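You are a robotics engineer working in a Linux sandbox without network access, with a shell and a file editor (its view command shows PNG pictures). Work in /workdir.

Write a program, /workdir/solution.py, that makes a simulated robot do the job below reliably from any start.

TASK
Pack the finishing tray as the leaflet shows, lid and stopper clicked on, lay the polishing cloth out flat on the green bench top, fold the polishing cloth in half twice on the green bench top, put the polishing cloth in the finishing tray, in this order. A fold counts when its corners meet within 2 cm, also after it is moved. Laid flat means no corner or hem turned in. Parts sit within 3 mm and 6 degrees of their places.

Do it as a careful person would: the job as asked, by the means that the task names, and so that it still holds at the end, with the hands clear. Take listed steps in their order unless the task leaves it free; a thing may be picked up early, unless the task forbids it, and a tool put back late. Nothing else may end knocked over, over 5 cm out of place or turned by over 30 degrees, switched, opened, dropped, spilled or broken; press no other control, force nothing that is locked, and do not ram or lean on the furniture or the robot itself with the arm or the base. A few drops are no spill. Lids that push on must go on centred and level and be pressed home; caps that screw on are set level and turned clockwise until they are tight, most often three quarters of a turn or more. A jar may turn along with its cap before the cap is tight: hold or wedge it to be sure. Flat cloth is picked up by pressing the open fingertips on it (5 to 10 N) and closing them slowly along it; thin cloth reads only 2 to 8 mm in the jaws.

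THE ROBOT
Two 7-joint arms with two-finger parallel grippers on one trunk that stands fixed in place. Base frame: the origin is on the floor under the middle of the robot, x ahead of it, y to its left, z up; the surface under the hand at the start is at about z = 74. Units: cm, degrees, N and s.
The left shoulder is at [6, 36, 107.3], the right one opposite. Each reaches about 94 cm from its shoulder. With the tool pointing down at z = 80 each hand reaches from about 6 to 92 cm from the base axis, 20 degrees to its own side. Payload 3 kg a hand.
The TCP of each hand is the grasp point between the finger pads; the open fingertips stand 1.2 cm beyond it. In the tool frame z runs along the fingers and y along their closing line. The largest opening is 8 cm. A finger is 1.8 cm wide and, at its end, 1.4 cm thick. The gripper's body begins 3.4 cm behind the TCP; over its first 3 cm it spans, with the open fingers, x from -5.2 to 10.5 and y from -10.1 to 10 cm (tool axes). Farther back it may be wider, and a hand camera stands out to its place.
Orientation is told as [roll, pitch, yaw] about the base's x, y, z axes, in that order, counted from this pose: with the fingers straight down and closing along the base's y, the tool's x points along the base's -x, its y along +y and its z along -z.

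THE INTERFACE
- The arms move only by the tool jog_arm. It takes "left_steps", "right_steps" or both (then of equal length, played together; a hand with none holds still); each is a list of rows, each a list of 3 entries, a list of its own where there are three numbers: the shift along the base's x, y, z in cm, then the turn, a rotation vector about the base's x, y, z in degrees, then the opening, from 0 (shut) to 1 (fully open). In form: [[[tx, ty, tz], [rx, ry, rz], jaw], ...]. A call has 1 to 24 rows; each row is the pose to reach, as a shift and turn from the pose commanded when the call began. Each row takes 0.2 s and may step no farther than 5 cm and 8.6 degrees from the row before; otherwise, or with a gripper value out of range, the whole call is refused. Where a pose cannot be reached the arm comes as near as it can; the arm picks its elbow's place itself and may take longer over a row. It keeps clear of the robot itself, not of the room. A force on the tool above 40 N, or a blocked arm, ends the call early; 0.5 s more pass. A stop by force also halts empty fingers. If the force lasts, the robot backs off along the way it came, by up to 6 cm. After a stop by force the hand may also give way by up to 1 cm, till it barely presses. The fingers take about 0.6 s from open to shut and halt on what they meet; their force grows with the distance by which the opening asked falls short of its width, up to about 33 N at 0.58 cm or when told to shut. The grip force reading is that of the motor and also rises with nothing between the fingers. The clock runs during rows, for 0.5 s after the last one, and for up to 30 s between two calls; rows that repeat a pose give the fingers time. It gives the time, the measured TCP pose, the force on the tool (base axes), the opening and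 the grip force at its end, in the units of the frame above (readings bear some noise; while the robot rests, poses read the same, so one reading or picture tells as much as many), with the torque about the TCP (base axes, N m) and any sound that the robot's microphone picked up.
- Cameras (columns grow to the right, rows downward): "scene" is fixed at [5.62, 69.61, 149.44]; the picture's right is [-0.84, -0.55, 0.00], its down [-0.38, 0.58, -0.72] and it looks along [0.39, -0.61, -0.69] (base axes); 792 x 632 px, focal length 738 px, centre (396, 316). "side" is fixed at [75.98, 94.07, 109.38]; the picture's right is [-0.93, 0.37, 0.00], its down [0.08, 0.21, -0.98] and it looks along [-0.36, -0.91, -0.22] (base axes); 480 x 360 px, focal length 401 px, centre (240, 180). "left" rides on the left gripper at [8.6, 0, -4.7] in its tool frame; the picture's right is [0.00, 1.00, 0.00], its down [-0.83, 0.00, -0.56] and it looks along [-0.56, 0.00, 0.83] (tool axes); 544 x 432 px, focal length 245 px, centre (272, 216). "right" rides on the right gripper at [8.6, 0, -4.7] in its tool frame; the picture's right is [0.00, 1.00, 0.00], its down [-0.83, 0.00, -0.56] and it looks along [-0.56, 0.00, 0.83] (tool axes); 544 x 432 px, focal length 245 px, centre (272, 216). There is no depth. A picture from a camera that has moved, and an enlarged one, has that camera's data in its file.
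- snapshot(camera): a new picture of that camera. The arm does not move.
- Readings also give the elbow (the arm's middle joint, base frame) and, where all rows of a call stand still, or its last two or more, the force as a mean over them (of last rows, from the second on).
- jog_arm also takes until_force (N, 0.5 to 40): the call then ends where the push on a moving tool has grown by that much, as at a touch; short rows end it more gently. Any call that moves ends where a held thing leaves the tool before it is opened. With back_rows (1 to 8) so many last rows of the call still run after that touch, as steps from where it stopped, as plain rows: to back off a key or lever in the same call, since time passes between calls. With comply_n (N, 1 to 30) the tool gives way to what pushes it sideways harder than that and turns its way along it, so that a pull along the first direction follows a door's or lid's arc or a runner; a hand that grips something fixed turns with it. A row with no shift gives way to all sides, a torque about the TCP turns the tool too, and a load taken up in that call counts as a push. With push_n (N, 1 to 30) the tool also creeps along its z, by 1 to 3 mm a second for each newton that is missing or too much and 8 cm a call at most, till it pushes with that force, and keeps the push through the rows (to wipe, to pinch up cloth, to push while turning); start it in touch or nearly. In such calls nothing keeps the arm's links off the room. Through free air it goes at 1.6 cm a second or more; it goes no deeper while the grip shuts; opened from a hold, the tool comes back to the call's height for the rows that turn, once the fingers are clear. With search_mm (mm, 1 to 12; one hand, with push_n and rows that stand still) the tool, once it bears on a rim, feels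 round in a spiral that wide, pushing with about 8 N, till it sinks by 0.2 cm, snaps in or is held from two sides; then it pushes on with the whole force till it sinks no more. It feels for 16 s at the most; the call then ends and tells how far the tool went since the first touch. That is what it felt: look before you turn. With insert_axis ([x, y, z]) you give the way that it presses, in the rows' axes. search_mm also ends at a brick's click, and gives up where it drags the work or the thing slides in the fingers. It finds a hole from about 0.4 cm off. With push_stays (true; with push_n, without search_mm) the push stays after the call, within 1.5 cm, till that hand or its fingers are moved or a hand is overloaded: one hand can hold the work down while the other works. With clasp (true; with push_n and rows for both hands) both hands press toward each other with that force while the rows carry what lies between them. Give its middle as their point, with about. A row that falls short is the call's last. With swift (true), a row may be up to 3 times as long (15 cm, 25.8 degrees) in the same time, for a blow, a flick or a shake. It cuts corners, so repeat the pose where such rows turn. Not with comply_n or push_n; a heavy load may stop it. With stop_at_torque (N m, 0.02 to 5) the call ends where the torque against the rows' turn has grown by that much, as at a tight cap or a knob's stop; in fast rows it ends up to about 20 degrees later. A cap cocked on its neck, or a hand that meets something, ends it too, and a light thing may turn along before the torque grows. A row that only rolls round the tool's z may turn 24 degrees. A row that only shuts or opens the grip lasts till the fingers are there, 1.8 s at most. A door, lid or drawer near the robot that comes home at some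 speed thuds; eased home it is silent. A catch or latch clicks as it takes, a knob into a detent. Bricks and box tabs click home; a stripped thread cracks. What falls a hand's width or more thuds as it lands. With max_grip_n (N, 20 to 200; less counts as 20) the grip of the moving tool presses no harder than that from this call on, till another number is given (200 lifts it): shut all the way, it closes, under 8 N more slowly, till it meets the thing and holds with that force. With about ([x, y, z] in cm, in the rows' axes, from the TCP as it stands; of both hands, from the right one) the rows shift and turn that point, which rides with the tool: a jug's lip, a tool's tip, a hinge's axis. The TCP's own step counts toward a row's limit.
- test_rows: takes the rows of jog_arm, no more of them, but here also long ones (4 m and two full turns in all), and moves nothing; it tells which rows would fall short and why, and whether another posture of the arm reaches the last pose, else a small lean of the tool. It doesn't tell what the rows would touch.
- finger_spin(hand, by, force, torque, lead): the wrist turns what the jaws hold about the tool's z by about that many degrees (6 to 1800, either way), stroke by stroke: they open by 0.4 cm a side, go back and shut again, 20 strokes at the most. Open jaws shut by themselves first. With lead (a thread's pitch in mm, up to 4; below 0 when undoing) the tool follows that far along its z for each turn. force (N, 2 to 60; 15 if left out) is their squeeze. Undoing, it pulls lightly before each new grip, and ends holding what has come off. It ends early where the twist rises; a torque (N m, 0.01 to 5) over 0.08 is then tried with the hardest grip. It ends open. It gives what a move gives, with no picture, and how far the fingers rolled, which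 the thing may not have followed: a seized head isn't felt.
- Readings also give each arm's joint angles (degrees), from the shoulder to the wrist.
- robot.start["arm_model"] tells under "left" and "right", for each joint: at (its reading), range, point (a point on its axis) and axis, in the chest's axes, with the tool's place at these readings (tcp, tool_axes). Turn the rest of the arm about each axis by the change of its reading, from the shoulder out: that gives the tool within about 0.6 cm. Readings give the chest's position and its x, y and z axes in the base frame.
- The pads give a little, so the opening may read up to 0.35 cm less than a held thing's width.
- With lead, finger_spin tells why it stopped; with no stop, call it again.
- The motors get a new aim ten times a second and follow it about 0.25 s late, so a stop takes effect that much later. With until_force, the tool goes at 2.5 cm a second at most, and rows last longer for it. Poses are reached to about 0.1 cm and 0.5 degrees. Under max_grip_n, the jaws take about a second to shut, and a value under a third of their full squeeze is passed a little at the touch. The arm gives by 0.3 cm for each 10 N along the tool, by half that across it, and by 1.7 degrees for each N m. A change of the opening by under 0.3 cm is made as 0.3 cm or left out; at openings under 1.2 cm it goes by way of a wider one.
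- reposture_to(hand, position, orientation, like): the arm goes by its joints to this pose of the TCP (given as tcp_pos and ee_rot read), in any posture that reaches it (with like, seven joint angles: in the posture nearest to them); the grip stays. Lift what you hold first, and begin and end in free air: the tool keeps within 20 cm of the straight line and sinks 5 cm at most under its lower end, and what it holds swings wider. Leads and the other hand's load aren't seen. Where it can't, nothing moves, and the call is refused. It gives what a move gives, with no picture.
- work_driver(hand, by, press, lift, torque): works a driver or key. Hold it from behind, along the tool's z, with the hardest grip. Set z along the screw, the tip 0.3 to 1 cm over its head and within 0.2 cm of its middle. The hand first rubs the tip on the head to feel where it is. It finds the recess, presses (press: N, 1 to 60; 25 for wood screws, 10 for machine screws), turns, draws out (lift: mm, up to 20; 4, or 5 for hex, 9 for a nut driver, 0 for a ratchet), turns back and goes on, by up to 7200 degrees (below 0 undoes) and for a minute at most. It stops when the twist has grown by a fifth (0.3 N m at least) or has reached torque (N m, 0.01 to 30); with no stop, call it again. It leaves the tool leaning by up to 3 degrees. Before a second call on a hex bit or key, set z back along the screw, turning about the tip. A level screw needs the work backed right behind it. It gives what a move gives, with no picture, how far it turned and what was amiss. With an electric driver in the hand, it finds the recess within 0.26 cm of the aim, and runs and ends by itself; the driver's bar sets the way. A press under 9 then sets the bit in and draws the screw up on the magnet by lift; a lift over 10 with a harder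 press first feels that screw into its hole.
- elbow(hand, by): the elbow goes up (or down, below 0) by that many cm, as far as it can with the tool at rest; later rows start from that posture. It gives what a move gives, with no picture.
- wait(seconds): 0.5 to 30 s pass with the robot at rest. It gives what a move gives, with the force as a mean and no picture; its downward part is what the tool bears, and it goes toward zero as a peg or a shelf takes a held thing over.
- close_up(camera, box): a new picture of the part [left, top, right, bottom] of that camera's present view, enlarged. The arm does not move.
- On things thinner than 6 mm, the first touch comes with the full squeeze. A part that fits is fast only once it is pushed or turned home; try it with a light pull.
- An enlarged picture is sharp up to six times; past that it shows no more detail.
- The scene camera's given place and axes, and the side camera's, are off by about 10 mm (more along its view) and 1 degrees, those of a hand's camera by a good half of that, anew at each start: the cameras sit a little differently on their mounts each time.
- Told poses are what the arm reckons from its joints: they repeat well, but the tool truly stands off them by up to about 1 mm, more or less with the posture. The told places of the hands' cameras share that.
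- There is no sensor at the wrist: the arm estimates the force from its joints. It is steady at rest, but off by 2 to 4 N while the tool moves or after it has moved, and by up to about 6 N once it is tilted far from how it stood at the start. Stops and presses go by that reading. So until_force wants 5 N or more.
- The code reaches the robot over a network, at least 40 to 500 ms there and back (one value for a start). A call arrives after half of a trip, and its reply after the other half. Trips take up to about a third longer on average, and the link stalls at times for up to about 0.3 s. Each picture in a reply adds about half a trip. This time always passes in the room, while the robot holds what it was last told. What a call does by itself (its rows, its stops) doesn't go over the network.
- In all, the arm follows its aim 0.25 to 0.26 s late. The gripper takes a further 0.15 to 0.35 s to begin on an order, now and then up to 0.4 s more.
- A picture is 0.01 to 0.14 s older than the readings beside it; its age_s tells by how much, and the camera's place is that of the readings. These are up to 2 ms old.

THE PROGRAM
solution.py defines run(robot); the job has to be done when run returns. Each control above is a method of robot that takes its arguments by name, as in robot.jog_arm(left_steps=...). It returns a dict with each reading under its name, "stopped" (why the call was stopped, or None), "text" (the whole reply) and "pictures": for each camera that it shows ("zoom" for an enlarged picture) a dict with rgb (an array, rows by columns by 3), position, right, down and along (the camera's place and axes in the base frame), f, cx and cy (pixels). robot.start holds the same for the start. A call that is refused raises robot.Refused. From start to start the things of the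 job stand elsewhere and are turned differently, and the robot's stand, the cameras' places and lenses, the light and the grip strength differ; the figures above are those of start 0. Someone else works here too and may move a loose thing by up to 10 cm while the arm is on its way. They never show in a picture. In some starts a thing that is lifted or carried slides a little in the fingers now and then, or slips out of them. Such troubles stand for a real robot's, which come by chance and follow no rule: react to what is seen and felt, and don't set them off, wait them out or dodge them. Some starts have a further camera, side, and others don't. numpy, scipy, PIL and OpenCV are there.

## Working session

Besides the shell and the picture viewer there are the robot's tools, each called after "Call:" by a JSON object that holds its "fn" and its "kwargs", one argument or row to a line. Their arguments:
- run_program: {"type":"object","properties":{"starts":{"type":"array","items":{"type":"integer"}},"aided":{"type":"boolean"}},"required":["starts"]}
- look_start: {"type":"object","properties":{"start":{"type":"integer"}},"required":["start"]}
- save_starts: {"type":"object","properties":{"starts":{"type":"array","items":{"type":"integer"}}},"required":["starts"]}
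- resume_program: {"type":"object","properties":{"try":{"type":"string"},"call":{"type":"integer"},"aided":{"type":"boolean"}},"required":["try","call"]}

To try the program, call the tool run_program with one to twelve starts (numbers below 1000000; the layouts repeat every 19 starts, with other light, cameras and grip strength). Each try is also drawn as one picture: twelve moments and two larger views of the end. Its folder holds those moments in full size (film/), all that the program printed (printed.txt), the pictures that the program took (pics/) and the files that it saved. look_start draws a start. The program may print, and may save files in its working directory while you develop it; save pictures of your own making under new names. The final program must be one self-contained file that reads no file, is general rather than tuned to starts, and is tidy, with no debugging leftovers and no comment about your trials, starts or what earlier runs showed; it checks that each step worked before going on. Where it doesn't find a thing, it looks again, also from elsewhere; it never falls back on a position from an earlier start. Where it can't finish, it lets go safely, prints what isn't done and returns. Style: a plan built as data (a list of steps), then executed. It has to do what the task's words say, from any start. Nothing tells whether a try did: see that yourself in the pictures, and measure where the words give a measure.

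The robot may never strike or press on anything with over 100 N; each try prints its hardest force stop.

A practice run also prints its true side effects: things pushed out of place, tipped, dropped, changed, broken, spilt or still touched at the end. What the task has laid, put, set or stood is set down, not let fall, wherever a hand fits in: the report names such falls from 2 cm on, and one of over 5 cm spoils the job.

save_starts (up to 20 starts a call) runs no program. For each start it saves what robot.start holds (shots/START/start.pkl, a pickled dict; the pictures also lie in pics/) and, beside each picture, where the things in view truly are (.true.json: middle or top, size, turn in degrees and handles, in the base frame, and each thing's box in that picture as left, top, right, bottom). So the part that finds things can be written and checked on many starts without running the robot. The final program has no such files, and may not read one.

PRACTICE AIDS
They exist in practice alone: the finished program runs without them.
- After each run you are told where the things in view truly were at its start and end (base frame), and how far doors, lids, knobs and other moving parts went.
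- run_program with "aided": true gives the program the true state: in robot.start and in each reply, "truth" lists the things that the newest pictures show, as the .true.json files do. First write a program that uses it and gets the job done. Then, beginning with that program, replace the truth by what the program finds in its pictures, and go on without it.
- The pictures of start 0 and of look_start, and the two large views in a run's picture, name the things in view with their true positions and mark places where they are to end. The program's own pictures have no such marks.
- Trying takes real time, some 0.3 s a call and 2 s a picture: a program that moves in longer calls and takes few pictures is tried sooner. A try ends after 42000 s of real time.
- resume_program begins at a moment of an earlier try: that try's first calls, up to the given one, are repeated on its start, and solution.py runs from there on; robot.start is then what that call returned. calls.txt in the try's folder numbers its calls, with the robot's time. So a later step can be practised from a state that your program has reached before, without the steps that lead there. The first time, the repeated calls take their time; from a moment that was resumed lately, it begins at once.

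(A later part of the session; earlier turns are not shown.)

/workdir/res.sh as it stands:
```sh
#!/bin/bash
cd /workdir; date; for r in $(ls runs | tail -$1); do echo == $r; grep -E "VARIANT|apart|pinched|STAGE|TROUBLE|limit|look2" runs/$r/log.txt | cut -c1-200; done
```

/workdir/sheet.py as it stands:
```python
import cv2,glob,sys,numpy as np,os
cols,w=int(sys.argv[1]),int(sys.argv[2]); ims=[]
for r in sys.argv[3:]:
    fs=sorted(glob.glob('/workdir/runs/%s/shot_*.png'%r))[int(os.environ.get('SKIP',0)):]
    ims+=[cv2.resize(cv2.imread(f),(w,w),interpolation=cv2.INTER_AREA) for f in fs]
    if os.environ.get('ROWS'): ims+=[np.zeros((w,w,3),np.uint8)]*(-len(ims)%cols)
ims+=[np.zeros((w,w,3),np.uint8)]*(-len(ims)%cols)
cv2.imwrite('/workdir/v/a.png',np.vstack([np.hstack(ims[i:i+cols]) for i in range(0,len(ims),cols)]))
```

Call:
{"fn": "resume_program", "kwargs": {
  "try": "170_start7",
  "call": 354,
  "aided": true
}}

```text
start 7: the program ran to its end; ended at 821 s after 35 calls; force stops 0; side effects: none; picture: runs/176_start7/film.png
truly, at the start (base frame, cm): wax tin middle [29.3, -3.5, 76.0], turned -31.0 degrees; teak oil bottle middle [46.2, 30.6, 78.1], turned -26.0 degrees; cork rubbing block middle [35.7, 16.3, 75.8], turned -70.0 degrees; wax tin lid middle [26.8, 17.4, 74.6], turned 5.0 degrees; bottle stopper middle [38.8, -3.5, 75.2], turned 30.0 degrees; polishing cloth middle [60.0, 20.0, 75.9], its own corners [[54.3, 25.5, 74.1], [48.6, 17.0, 74.4], [67.7, 13.7, 74.1], [64.4, 28.4, 74.1]], 25% lying open; green bench top top [48.5, -10.0, 74.0], turned -90.0 degrees; finishing tray top [33.5, -43.0, 74.6], turned -90.0 degrees; leaflet middle [66.1, -18.1, 87.3], turned -93.0 degrees; finishing tray middle [37.0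, -43.0, 75.4], turned -90.0 degrees
truly, at the end (base frame, cm): wax tin middle [48.0, -36.0, 77.2], turned -39.0 degrees; teak oil bottle middle [47.8, -43.9, 79.3], turned -72.0 degrees; cork rubbing block middle [47.7, -51.1, 77.0], turned -92.0 degrees; wax tin lid middle [48.0, -36.0, 79.0], turned 8.0 degrees; bottle stopper middle [47.8, -43.9, 83.4], turned -6.0 degrees; polishing cloth middle [32.8, 5.0, 74.3], its own corners [[24.8, 13.3, 75.0], [24.8, 13.3, 74.2], [24.6, 12.7, 74.1], [24.7, 11.3, 74.1]], 27% lying open; green bench top top [48.5, -10.0, 74.0], turned -90.0 degrees; finishing tray top [33.2, -43.2, 74.6], turned -91.0 degrees
```

Call:
{"fn": "resume_program", "kwargs": {
  "try": "174_start3",
  "call": 470,
  "aided": true
}}

```text
start 3: the program ran to its end; ended at 1169 s after 33 calls; force stops 0; side effects: none; picture: runs/177_start3/film.png
truly, at the start (base frame, cm): wax tin middle [41.2, 6.1, 76.0], turned 160.0 degrees; teak oil bottle middle [45.6, 40.6, 78.1], turned 82.0 degrees; cork rubbing block middle [51.9, 17.8, 75.8], turned -124.0 degrees; wax tin lid middle [42.4, 29.3, 74.6], turned 56.0 degrees; bottle stopper middle [53.4, 28.2, 75.2], turned 14.0 degrees; polishing cloth middle [76.8, 24.9, 76.0], its own corners [[70.1, 29.3, 74.1], [67.7, 19.9, 74.3], [84.4, 24.3, 74.2], [84.1, 32.9, 74.7]], 23% lying open; green bench top top [63.5, -5.0, 74.0], turned -90.0 degrees; finishing tray top [48.5, -38.0, 74.6], turned -90.0 degrees; leaflet middle [79.2, -12.7, 87.3], turned -92.0 degrees; finishing tray middle [52.0, -38.0, 75.4], turned -90.0 degrees
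truly, at the end (base frame, cm): wax tin middle [63.2, -30.4, 77.2], turned 131.0 degrees; teak oil bottle middle [63.2, -38.4, 79.3], turned 28.0 degrees; cork rubbing block middle [63.2, -45.8, 77.0], turned -90.0 degrees; wax tin lid middle [63.2, -30.4, 79.0], turned -55.0 degrees; bottle stopper middle [63.2, -38.4, 83.4], turned -16.0 degrees; polishing cloth middle [48.5, -5.9, 74.3], its own corners [[40.9, 2.7, 74.5], [40.4, 0.9, 74.1], [40.6, 2.0, 74.1], [41.1, 2.7, 74.2]], 26% lying open; green bench top top [63.5, -5.0, 74.0], turned -90.0 degrees; finishing tray top [48.5, -38.0, 74.6], turned -90.0 degrees; finishing tray middle [52.0, -38.0, 75.4], turned -90.0 degrees
```

Call:
{"fn": "resume_program", "kwargs": {
  "try": "170_start7",
  "call": 354,
  "aided": true
}}

```text
start 7: the program ran to its end; ended at 818 s after 34 calls; force stops 0; side effects: none; picture: runs/178_start7/film.png
truly, at the start (base frame, cm): wax tin middle [29.3, -3.5, 76.0], turned -31.0 degrees; teak oil bottle middle [46.2, 30.6, 78.1], turned -26.0 degrees; cork rubbing block middle [35.7, 16.3, 75.8], turned -70.0 degrees; wax tin lid middle [26.8, 17.4, 74.6], turned 5.0 degrees; bottle stopper middle [38.8, -3.5, 75.2], turned 30.0 degrees; polishing cloth middle [60.0, 20.0, 75.9], its own corners [[54.3, 25.5, 74.1], [48.6, 17.0, 74.4], [67.7, 13.7, 74.1], [64.4, 28.4, 74.1]], 25% lying open; green bench top top [48.5, -10.0, 74.0], turned -90.0 degrees; finishing tray top [33.5, -43.0, 74.6], turned -90.0 degrees; leaflet middle [66.1, -18.1, 87.3], turned -93.0 degrees; finishing tray middle [37.0, -43.0, 75.4], turned -90.0 degrees
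truly, at the end (base frame, cm): wax tin middle [48.0, -36.0, 77.2], turned -39.0 degrees; teak oil bottle middle [47.8, -43.9, 79.3], turned -72.0 degrees; cork rubbing block middle [47.7, -51.1, 77.0], turned -92.0 degrees; wax tin lid middle [48.0, -36.0, 79.0], turned 8.0 degrees; bottle stopper middle [47.8, -43.9, 83.4], turned -6.0 degrees; polishing cloth middle [32.8, 5.1, 74.3], its own corners [[24.8, 13.2, 75.1], [24.8, 13.5, 74.5], [24.9, 13.2, 74.1], [24.3, 10.8, 74.2]], 26% lying open; green bench top top [48.5, -10.0, 74.0], turned -90.0 degrees; finishing tray top [33.2, -43.2, 74.6], turned -91.0 degrees
```

```bash
cd /workdir && ./res.sh 4; ROWS=1 python3 sheet.py 8 245 $(ls runs | tail -4)
```

```text
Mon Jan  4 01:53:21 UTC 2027
== 175_start3
VARIANT {}
STAGE before     dy [ 14.7 -14.3 -15.   14.6] dx [ 0.3 -0.2 -0.8  0.7] z [0.3 1.1 0.1 0.1] y -4.1 spread 29.7 w 0.23 0.34 F [-1.  -0.8 -0.7]
STAGE level      dy [ 14.6 -14.4 -15.   14.6] dx [ 0.3 -0.1 -0.9  0.6] z [0.3 1.1 0.1 0.1] y -4.0 spread 29.6 w 0.23 0.34 F [-0.1 -1.6  3.7]
STAGE opened     dy [ 14.9 -14.6 -15.2  14.9] dx [ 0.2 -0.  -0.8  0.7] z [0.3 1.2 0.1 0.1] y -4.1 spread 30.1 w 0.23 1.55 F [-1.2 -1.8  4.8]
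STAGE shut       dy [ 14.8 -14.4 -15.   14.7] dx [ 0.4 -0.2 -1.   0.8] z [0.3 1.1 0.1 0.1] y -4.0 spread 29.8 w 0.23 0.30 F [ 0.1 -1.3  5.3]
apart False True
STAGE p 0 0      dy [ 1.2 -1.3 -0.6  0.8] dx [-0.3  0.3 -0.1  0. ] z [1.2 2.3 1.4 1. ] y 16.1 spread 2.8 w 0.23 0.29 F [ 3.1 -2.  -1. ]
STAGE down       dy [ 0.7 -1.1 -0.   0.5] dx [ 0.  -0.3  0.   0.3] z [0.4 0.1 0.1 0.2] y 2.5 spread 1.8 w 0.24 0.37 F [2.8 0.8 3.5]
STAGE open       dy [ 0.4 -1.1  0.   0.5] dx [ 0.  -0.3 -0.1  0.3] z [0.5 0.1 0.1 0.3] y 2.5 spread 1.7 w 3.30 3.27 F [-1.2 -1.2 -0.9]
STAGE END #33    dy [ 0.5 -1.1  0.   0.5] dx [ 0.  -0.3 -0.1  0.3] z [0.5 0.1 0.1 0.3] y 2.5 spread 1.7 w 8.00 7.97 F [-1.5 -0.2 -0.1]
== 176_start7
VARIANT {}
STAGE before     dy [ 14.   14.3 -15.  -13.3] dx [-0.2  0.2  0.2 -0.2] z [0.8 0.1 0.1 0.1] y 6.0 spread 29.3 w 0.23 0.34 F [-0.1 -1.8  0. ]
STAGE level      dy [ 14.2  14.4 -15.2 -13.4] dx [-0.8 -0.4  0.8  0.3] z [0.9 0.1 0.1 0.1] y 6.1 spread 29.6 w 0.23 0.34 F [-1.2 -2.8  5. ]
STAGE opened     dy [ 14.5  14.8 -15.5 -13.9] dx [-0.8 -0.4  0.9  0.4] z [0.9 0.1 0.1 0.1] y 6.1 spread 30.3 w 0.23 1.47 F [-1.9 -1.1  5.8]
STAGE shut       dy [ 14.4  14.6 -15.3 -13.8] dx [-1.  -0.6  1.   0.8] z [0.8 0.1 0.1 0.2] y 5.9 spread 29.9 w 0.23 0.25 F [-0.5 -1.8  6.1]
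apart False True
STAGE p 0 0      dy [ 1.5  0.5 -0.9 -1.2] dx [-0.2  0.1 -0.4  0.5] z [2.1 1.8 1.8 2.5] y 28.7 spread 2.8 w 0.23 0.25 F [ 1.5 -1.3 -0.5]
STAGE down       dy [ 0.7  0.6  0.1 -1.2] dx [ 0.   0.  -0.1  0. ] z [1.  0.3 0.1 0.1] y 12.8 spread 2.1 w 0.23 0.25 F [ 0.4 -1.1  0.8]
STAGE open       dy [ 0.7  0.7  0.1 -1.3] dx [ 0.1  0.1 -0.1 -0. ] z [1.  0.2 0.1 0.1] y 12.6 spread 2.2 w 3.32 3.28 F [-0.5 -0.8  0.5]
STAGE END #34    dy [ 0.7  0.7  0.1 -1.3] dx [ 0.1  0.1 -0.1 -0. ] z [1.  0.2 0.1 0.1] y 12.6 spread 2.2 w 8.00 7.98 F [-0.5 -0.9  0.3]
== 177_start3
VARIANT {'pressed': False, 'shift': 0.5}
STAGE before     dy [ 14.7 -14.3 -15.   14.6] dx [ 0.3 -0.2 -0.8  0.7] z [0.3 1.1 0.1 0.1] y -4.1 spread 29.7 w 0.23 0.34 F [-1.  -0.8 -0.7]
STAGE level      dy [ 14.7 -14.4 -15.   14.6] dx [ 0.2 -0.  -0.7  0.6] z [0.3 1.1 0.1 0.1] y -4.0 spread 29.7 w 0.23 0.34 F [ 0.1 -0.5  0.8]
STAGE opened     dy [ 14.7 -14.4 -15.   14.7] dx [ 0.3 -0.  -0.8  0.6] z [0.3 1.2 0.2 0.1] y -4.0 spread 29.7 w 0.23 1.64 F [-1.4 -0.7 -0.1]
STAGE shut       dy [ 14.6 -14.4 -15.   14.6] dx [ 0.3 -0.1 -0.8  0.7] z [0.2 1.1 0.1 0.1] y -4.0 spread 29.6 w 0.23 0.28 F [ 0.2 -0.5  5.4]
apart False True
STAGE p 0 0      dy [ 1.2 -1.3 -0.7  0.9] dx [-0.2  0.3 -0.2  0. ] z [1.6 2.5 1.7 1.2] y 16.0 spread 2.7 w 0.23 0.28 F [ 2.1 -0.7  0.1]
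STAGE down       dy [ 0.7 -1.3 -0.2  0.7] dx [ 0.1 -0.2 -0.1  0.3] z [0.5 0.1 0.1 0.2] y 1.6 spread 2.1 w 0.24 0.29 F [1.2 0.  9.2]
STAGE open       dy [ 0.6 -1.2 -0.1  0.6] dx [ 0.2 -0.3 -0.1  0.3] z [0.4 0.1 0.1 0.3] y 2.1 spread 1.9 w 3.27 3.30 F [-1.2 -0.6  0.6]
STAGE END #32    dy [ 0.6 -1.2 -0.1  0.6] dx [ 0.1 -0.4 -0.1  0.4] z [0.5 0.1 0.1 0.2] y 2.1 spread 1.9 w 7.97 8.00 F [-0.5 -0.7  0.1]
== 178_start7
VARIANT {'pressed': False, 'shift': 0.5}
STAGE before     dy [ 14.   14.3 -15.  -13.3] dx [-0.2  0.2  0.2 -0.2] z [0.8 0.1 0.1 0.1] y 6.0 spread 29.3 w 0.23 0.34 F [-0.1 -1.8  0. ]
STAGE level      dy [ 14.2  14.4 -15.2 -13.4] dx [-0.4 -0.   0.5 -0. ] z [0.9 0.1 0.1 0.1] y 6.1 spread 29.6 w 0.23 0.34 F [-0.1 -1.4  1.1]
STAGE opened     dy [ 14.2  14.5 -15.2 -13.5] dx [-0.4 -0.1  0.4  0.1] z [0.8 0.1 0.1 0.1] y 6.0 spread 29.7 w 0.23 1.57 F [-0.2 -1.1  0.3]
STAGE shut       dy [ 14.   14.5 -15.1 -13.3] dx [-0.6 -0.   0.6  0.2] z [0.7 0.1 0.1 0.1] y 5.9 spread 29.6 w 0.23 0.29 F [-0.6 -2.   5.7]
apart False True
STAGE p 0 0      dy [ 1.2  0.6 -1.  -0.7] dx [-0.1  0.1  0.   0. ] z [2.  1.2 1.1 3.4] y 28.8 spread 2.6 w 0.23 0.29 F [-1.5  0.  -1.1]
STAGE down       dy [ 0.5  0.8  0.6 -1.8] dx [ 0.1  0.1  0.2 -0.4] z [1.1 0.5 0.1 0.2] y 12.9 spread 2.7 w 0.23 0.29 F [ 0.5 -1.5 -0.8]
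STAGE open       dy [ 0.5  0.8  0.5 -1.9] dx [ 0.1  0.1  0.2 -0.4] z [1.1 0.5 0.1 0.2] y 12.7 spread 2.8 w 3.30 3.32 F [-1.1 -0.7 -0.3]
STAGE END #33    dy [ 0.5  0.8  0.5 -1.9] dx [ 0.1  0.1  0.2 -0.4] z [1.1 0.5 0.1 0.2] y 12.7 spread 2.8 w 7.98 8.00 F [-0.9 -1.   0. ]
```

View /workdir/v/a.png

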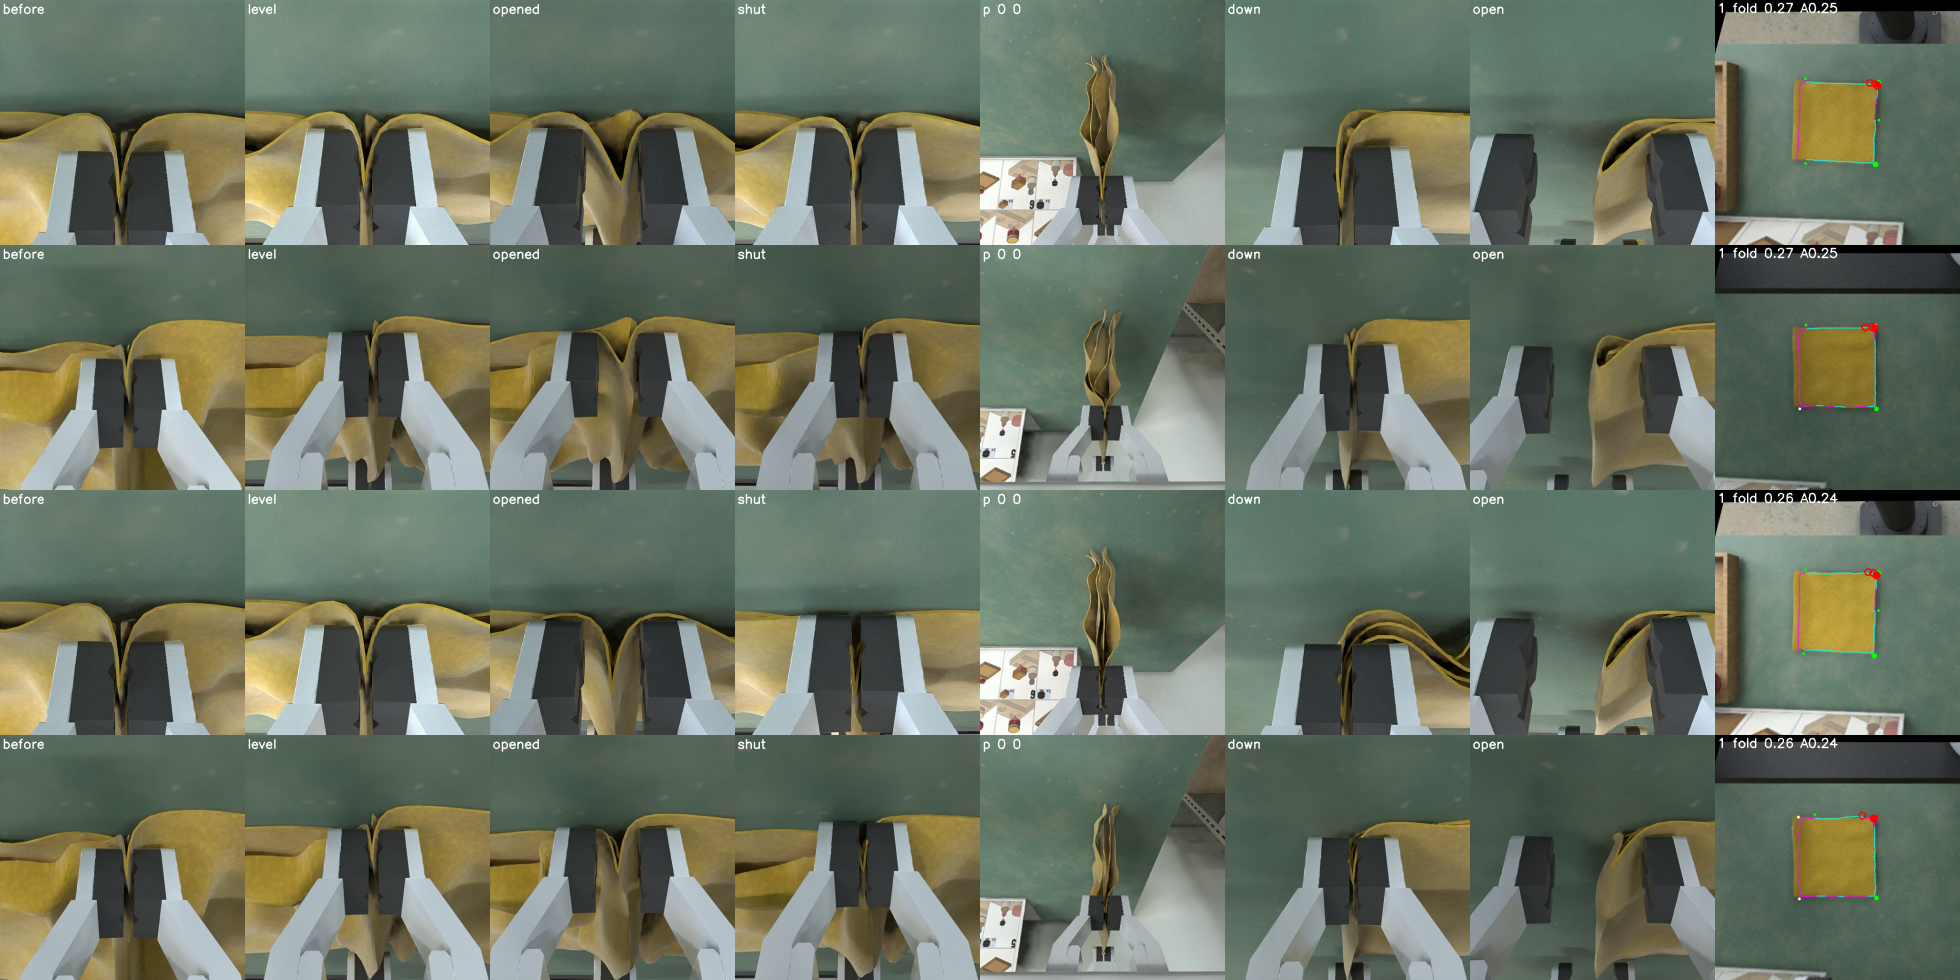

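```bash
cd /workdir && wc -l src/* && cat src/a_head.py src/b_rig.py
```

```text
    75 src/a_head.py
   220 src/b_rig.py
   101 src/c_see.py
   321 src/d_parts.py
   249 src/e_bench.py
   392 src/f_pack.py
   211 src/g_sheet.py
   431 src/h_cloth.py
   199 src/i_fold.py
    59 src/j_plan.py
  2258 total
"""Pack the finishing tray, then spread, fold and stow the polishing cloth.

Everything is found in the pictures of the two hand cameras. Lengths are in cm and angles in degrees, in the base frame.
"""

from dataclasses import dataclass
from functools import partial
from itertools import combinations, product
from typing import Callable

import numpy as np
import cv2
from scipy import ndimage, optimize
from scipy.spatial.transform import Rotation

HANDS = ("left", "right")
SIDE = {"left": 1.0, "right": -1.0}
OTHER = {"left": "right", "right": "left"}
SHOULDER = {"left": np.array([6.0, 36.0, 107.3]), "right": np.array([6.0, -36.0, 107.3])}
BENCH_Z = 74.0
BENCH_TINT = np.array([0.82, 1.0, 0.87])
TIP = 1.2
FULL_OPEN = 8.0
TOOL_DOWN = np.diag([-1.0, 1.0, -1.0])
CAMERA_IN_TOOL = np.array([8.6, 0.0, -4.7])
CAMERA_AXES = np.array([[0.0, -0.827, -0.562], [1.0, 0.0, 0.0], [0.0, -0.562, 0.827]])
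AHEAD, LEFTWARD, UP = np.eye(3)


class Trouble(Exception):
    """A step could not be carried out."""


def unit(v):
    v = np.asarray(v, float)
    return v / max(np.linalg.norm(v), 1e-9)


def at(xy, z):
    return np.array([xy[0], xy[1], z], float)


def heading(deg):
    return np.array([np.cos(np.radians(deg)), np.sin(np.radians(deg))])


def bearing(v):
    return np.degrees(np.arctan2(v[1], v[0]))


def across(v):
    """The level vector turned a quarter turn to the left."""
    return np.stack([-v[..., 1], v[..., 0]], -1)


def wrap(deg, period=360.0):
    return (deg + period / 2) % period - period / 2


def turn(axis, deg):
    return Rotation.from_rotvec(unit(axis) * np.radians(deg)).as_matrix()


def angle_between(first, second):
    return np.degrees(Rotation.from_matrix(second @ first.T).magnitude())


def tool(yaw=0.0, pitch=0.0, roll=0.0):
    """Tool axes; a positive pitch swings the fingers toward the camera's side."""
    return Rotation.from_euler("xyz", [roll, pitch, yaw], degrees=True).as_matrix() @ TOOL_DOWN


def tip_height(axes):
    """How far the TCP stands above the fingers' lowest edge."""
    return TIP * abs(axes[2, 2]) + 0.9 * abs(axes[2, 0])


# ---------------------------------------------------------------- cameras

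class View:
    """A picture together with the place and axes of the camera that took it."""

    def __init__(self, picture, correction=None, gain=None):
        self.rgb = np.clip(picture["rgb"] * (1.0 if gain is None else gain), 0, 255).astype(np.uint8)
        self.f = float(picture["f"])
        self.centre = np.array([picture["cx"], picture["cy"]], float) - 0.5
        self.told_pos = np.array(picture["position"], float)
        told = np.column_stack([picture["right"], picture["down"], picture["along"]])
        self.told_axes = Rotation.from_matrix(told).as_matrix()
        self.correct(np.zeros(6) if correction is None else correction)

    def correct(self, correction):
        self.pos = self.told_pos + self.told_axes @ correction[:3]
        self.axes = self.told_axes @ Rotation.from_rotvec(np.radians(correction[3:6])).as_matrix()

    def project(self, points):
        local = (np.asarray(points, float) - self.pos) @ self.axes
        return self.centre + self.f * local[..., :2] / np.maximum(local[..., 2:], 1e-3)

    def rays(self, pixels):
        flat = (np.asarray(pixels, float) - self.centre) / self.f
        return np.concatenate([flat, np.ones(flat.shape[:-1] + (1,))], -1) @ self.axes.T

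    def on_plane(self, pixels, z):
        rays = self.rays(pixels)
        return self.pos + rays * ((z - self.pos[2]) / np.minimum(rays[..., 2:], -1e-3))

    def sample(self, image, points, border=0):
        px = np.clip(self.project(points), -1e4, 1e4).astype(np.float32)
        flat = px.reshape(-1, px.shape[-2], 2)
        out = cv2.remap(image, flat[..., 0], flat[..., 1], cv2.INTER_LINEAR,
                        borderMode=cv2.BORDER_CONSTANT, borderValue=border)
        return out.reshape(px.shape[:-1] + image.shape[2:])


class Grid:
    """A level raster over the bench: rows run along the base's x, columns along its y."""

    def __init__(self, low, high, cell):
        self.low, self.cell = np.array(low, float), cell
        self.shape = tuple(np.ceil((np.array(high) - self.low) / cell).astype(int) + 1)

    def points(self, z):
        return self.world(np.moveaxis(np.indices(self.shape), 0, -1), z)

    def world(self, cells, z=None):
        xy = self.low + self.cell * np.asarray(cells, float)
        return xy if z is None else np.concatenate([xy, np.full(xy.shape[:-1] + (1,), z)], -1)

    def cells(self, xy):
        return (np.asarray(xy, float)[..., :2] - self.low) / self.cell


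# ---------------------------------------------------------------- arms

NEAREST, FARTHEST = 22.3, 69.0
LONGEST_ROW = 4.9


def stretch(hand, position, axes):
    """How far the wrist would stand from the shoulder."""
    arm = position - 20.7 * axes[:, 2] - SHOULDER[hand]
    along = arm @ axes[:, 2]
    return np.hypot(np.linalg.norm(arm - along * axes[:, 2]) - 8.8, along)


def yaw_of(hand, axes):
    """The tool's yaw, counted the way round that this hand's last joint can take."""
    return wrap(bearing(axes[:, 1]) - 90 + 50 * SIDE[hand]) - 50 * SIDE[hand]


def twist(hand, position, axes):
    """The last joint's turn from the arm's plane; positive toward its nearer stop."""
    return SIDE[hand] * (yaw_of(hand, axes) - bearing(position - SHOULDER[hand]))


def between(hand, first, last, share):
    """Tool axes on the way from first to last, turning the way round that the last joint can take."""
    yaws = yaw_of(hand, first), yaw_of(hand, last)
    leans = turn(UP, -yaws[0]) @ first, turn(UP, -yaws[1]) @ last
    change = Rotation.from_matrix(leans[1] @ leans[0].T).as_rotvec()
    return turn(UP, yaws[0] + share * (yaws[1] - yaws[0])) @ Rotation.from_rotvec(share * change).as_matrix() @ leans[0]


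def reachable(hand, position, axes):
    """Whether the hand can take this pose and rise straight up from it."""
    nearest = min(stretch(hand, position + UP * rise, axes) for rise in (0, 6, 12, 18))
    return (nearest > NEAREST + 0.5 and stretch(hand, position, axes) < FARTHEST
            and -185 < twist(hand, position, axes) < 108)


def keep_off(hand, position, axes):
    """The position, moved away from the shoulder if the elbow could not fold that far."""
    while stretch(hand, position, axes) < NEAREST:
        position = position + 0.2 * unit(at(position - 20.7 * axes[:, 2] - SHOULDER[hand], 0))
    return position


class Rig:
    """The two arms and their cameras, driven by poses in the base frame."""

    def __init__(self, robot):
        self.robot = robot
        self.state = dict(robot.start)
        self.jaw = {h: min(1.0, self.width(h) / FULL_OPEN) for h in HANDS}
        pictures = robot.start["pictures"] or {h: robot.snapshot(camera=h)["pictures"][h] for h in HANDS}
        self.lens = {h: (pictures[h]["f"], np.array([pictures[h]["cx"], pictures[h]["cy"]])) for h in HANDS}
        self.correction = {}
        self.gain = {}
        self.heard = ""

    def call(self, name, **arguments):
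        reply = getattr(self.robot, name)(**arguments)
        if "left_tcp_pos" in reply:
            self.state = reply
        self.heard += str(reply.get("heard") or "")
        return reply

    def pos(self, hand):
        return np.array(self.state[hand + "_tcp_pos"], float)

    def axes(self, hand):
        roll, pitch, yaw = self.state[hand + "_ee_rot"]
        return tool(yaw, pitch, roll)

    def width(self, hand):
        return self.state[hand + "_grip_width"]

    def force(self, hand):
        return np.array(self.state[hand + "_wrist_force"], float)

    def rows(self, paths, step, swing):
        """Rows for {hand: [(position, axes, opening), ...]}; None keeps a part of the pose."""
        now = {h: (self.pos(h), self.axes(h), self.jaw[h]) for h in paths}
        origin = dict(now)
        rows = {h: [] for h in paths}
        for leg in zip(*paths.values()):
            goal = {h: tuple(old if new is None else new for old, new in zip(now[h], pose))
                    for h, pose in zip(paths, leg)}
            spin = {h: Rotation.from_matrix(goal[h][1] @ now[h][1].T).as_rotvec() for h in paths}
            count = max(max(np.linalg.norm(goal[h][0] - now[h][0]) / step,
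                            np.degrees(np.linalg.norm(spin[h])) / swing) for h in paths)
            count = max(1, int(np.ceil(count - 1e-6)))
            for h in paths:
                for share in np.arange(1, count + 1) / count:
                    axes = Rotation.from_rotvec(share * spin[h]).as_matrix() @ now[h][1]
                    before = (rows[h] or [origin[h]])[-1][0]
                    shift = keep_off(h, now[h][0] + share * (goal[h][0] - now[h][0]), axes) - before
                    rows[h].append((before + unit(shift) * min(np.linalg.norm(shift), LONGEST_ROW), axes,
                                    now[h][2] + share * (goal[h][2] - now[h][2])))
            now = goal
        return origin, rows

    def follow(self, paths, step=4.0, swing=8.0, **options):
        """Move the hands together through their waypoints; ends early where a call is stopped."""
        origin, rows = self.rows(paths, step, swing)
        total = len(next(iter(rows.values())))
        size = int(np.ceil(total / np.ceil(total / 24)))
        for first in range(0, total, size):
            steps = {}
            for h in paths:
                chunk = rows[h][first:first + size]
                steps[h + "_steps"] = [
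                    [(p - origin[h][0]).tolist(),
                     Rotation.from_matrix(axes @ origin[h][1].T).as_rotvec(degrees=True).tolist(),
                     float(np.clip(jaw, 0, 1))] for p, axes, jaw in chunk]
                origin[h] = chunk[-1]
                self.jaw[h] = chunk[-1][2]
            reply = self.call("jog_arm", **steps, **options)
            if reply["stopped"]:
                break
        return reply

    def move(self, hand, position=None, axes=None, jaw=None, **options):
        return self.follow({hand: [(position, axes, jaw)]}, **options)

    def repose(self, hand, position, axes):
        """Go by the joints to a pose in free air, with the elbow up; whether the arm could."""
        orientation = Rotation.from_matrix(axes @ TOOL_DOWN).as_euler("xyz", degrees=True)
        usual = [-SIDE[hand] * bearing(position - SHOULDER[hand]), 0, 0, 120, 0, 60, twist(hand, position, axes)]
        try:
            self.call("reposture_to", hand=hand, position=position.tolist(), orientation=orientation.tolist(),
                      like=[float(angle) for angle in usual])
        except self.robot.Refused:
            return False
        return True

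    def unwind(self):
        """With the hands high up, turn back a shoulder that has rolled over."""
        for h in HANDS:
            log("joints", h, self.state[h + "_joint angles"])
            if abs(self.state[h + "_joint angles"][2]) > 45:
                self.repose(h, self.pos(h), self.axes(h))
                log("UNWOUND", h, self.state[h + "_joint angles"])

    def raise_elbows(self):
        """Bring back an elbow that has swung in toward the other arm."""
        for h in HANDS:
            wrist = self.pos(h) - 20.7 * self.axes(h)[:, 2] - SHOULDER[h]
            if SIDE[h] * (self.state[h + "_elbow"] - SHOULDER[h])[:2] @ across(unit(wrist[:2])) < -6:
                self.call("elbow", hand=h, by=20)

    def look(self, camera):
        picture = self.call("snapshot", camera=camera)["pictures"][camera]
        return View(picture, self.correction.get(camera), self.gain.get(camera))

    def close_look(self, hand, point, radius):
        """An enlarged picture, from the hand's camera, of what lies round this point."""
        local = ((point - self.pos(hand)) @ self.axes(hand) - CAMERA_IN_TOOL) @ CAMERA_AXES
        focal, centre = self.lens[hand]
        half = min(focal * radius / local[2] / centre[1], 1.0) * centre
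        middle = np.clip(centre + focal * local[:2] / local[2], half, 2 * centre - half)
        box = [int(round(edge)) for edge in (*(middle - half), *(middle + half))]
        picture = self.call("close_up", camera=hand, box=box)["pictures"]["zoom"]
        return View(picture, self.correction.get(hand), self.gain.get(hand))
```

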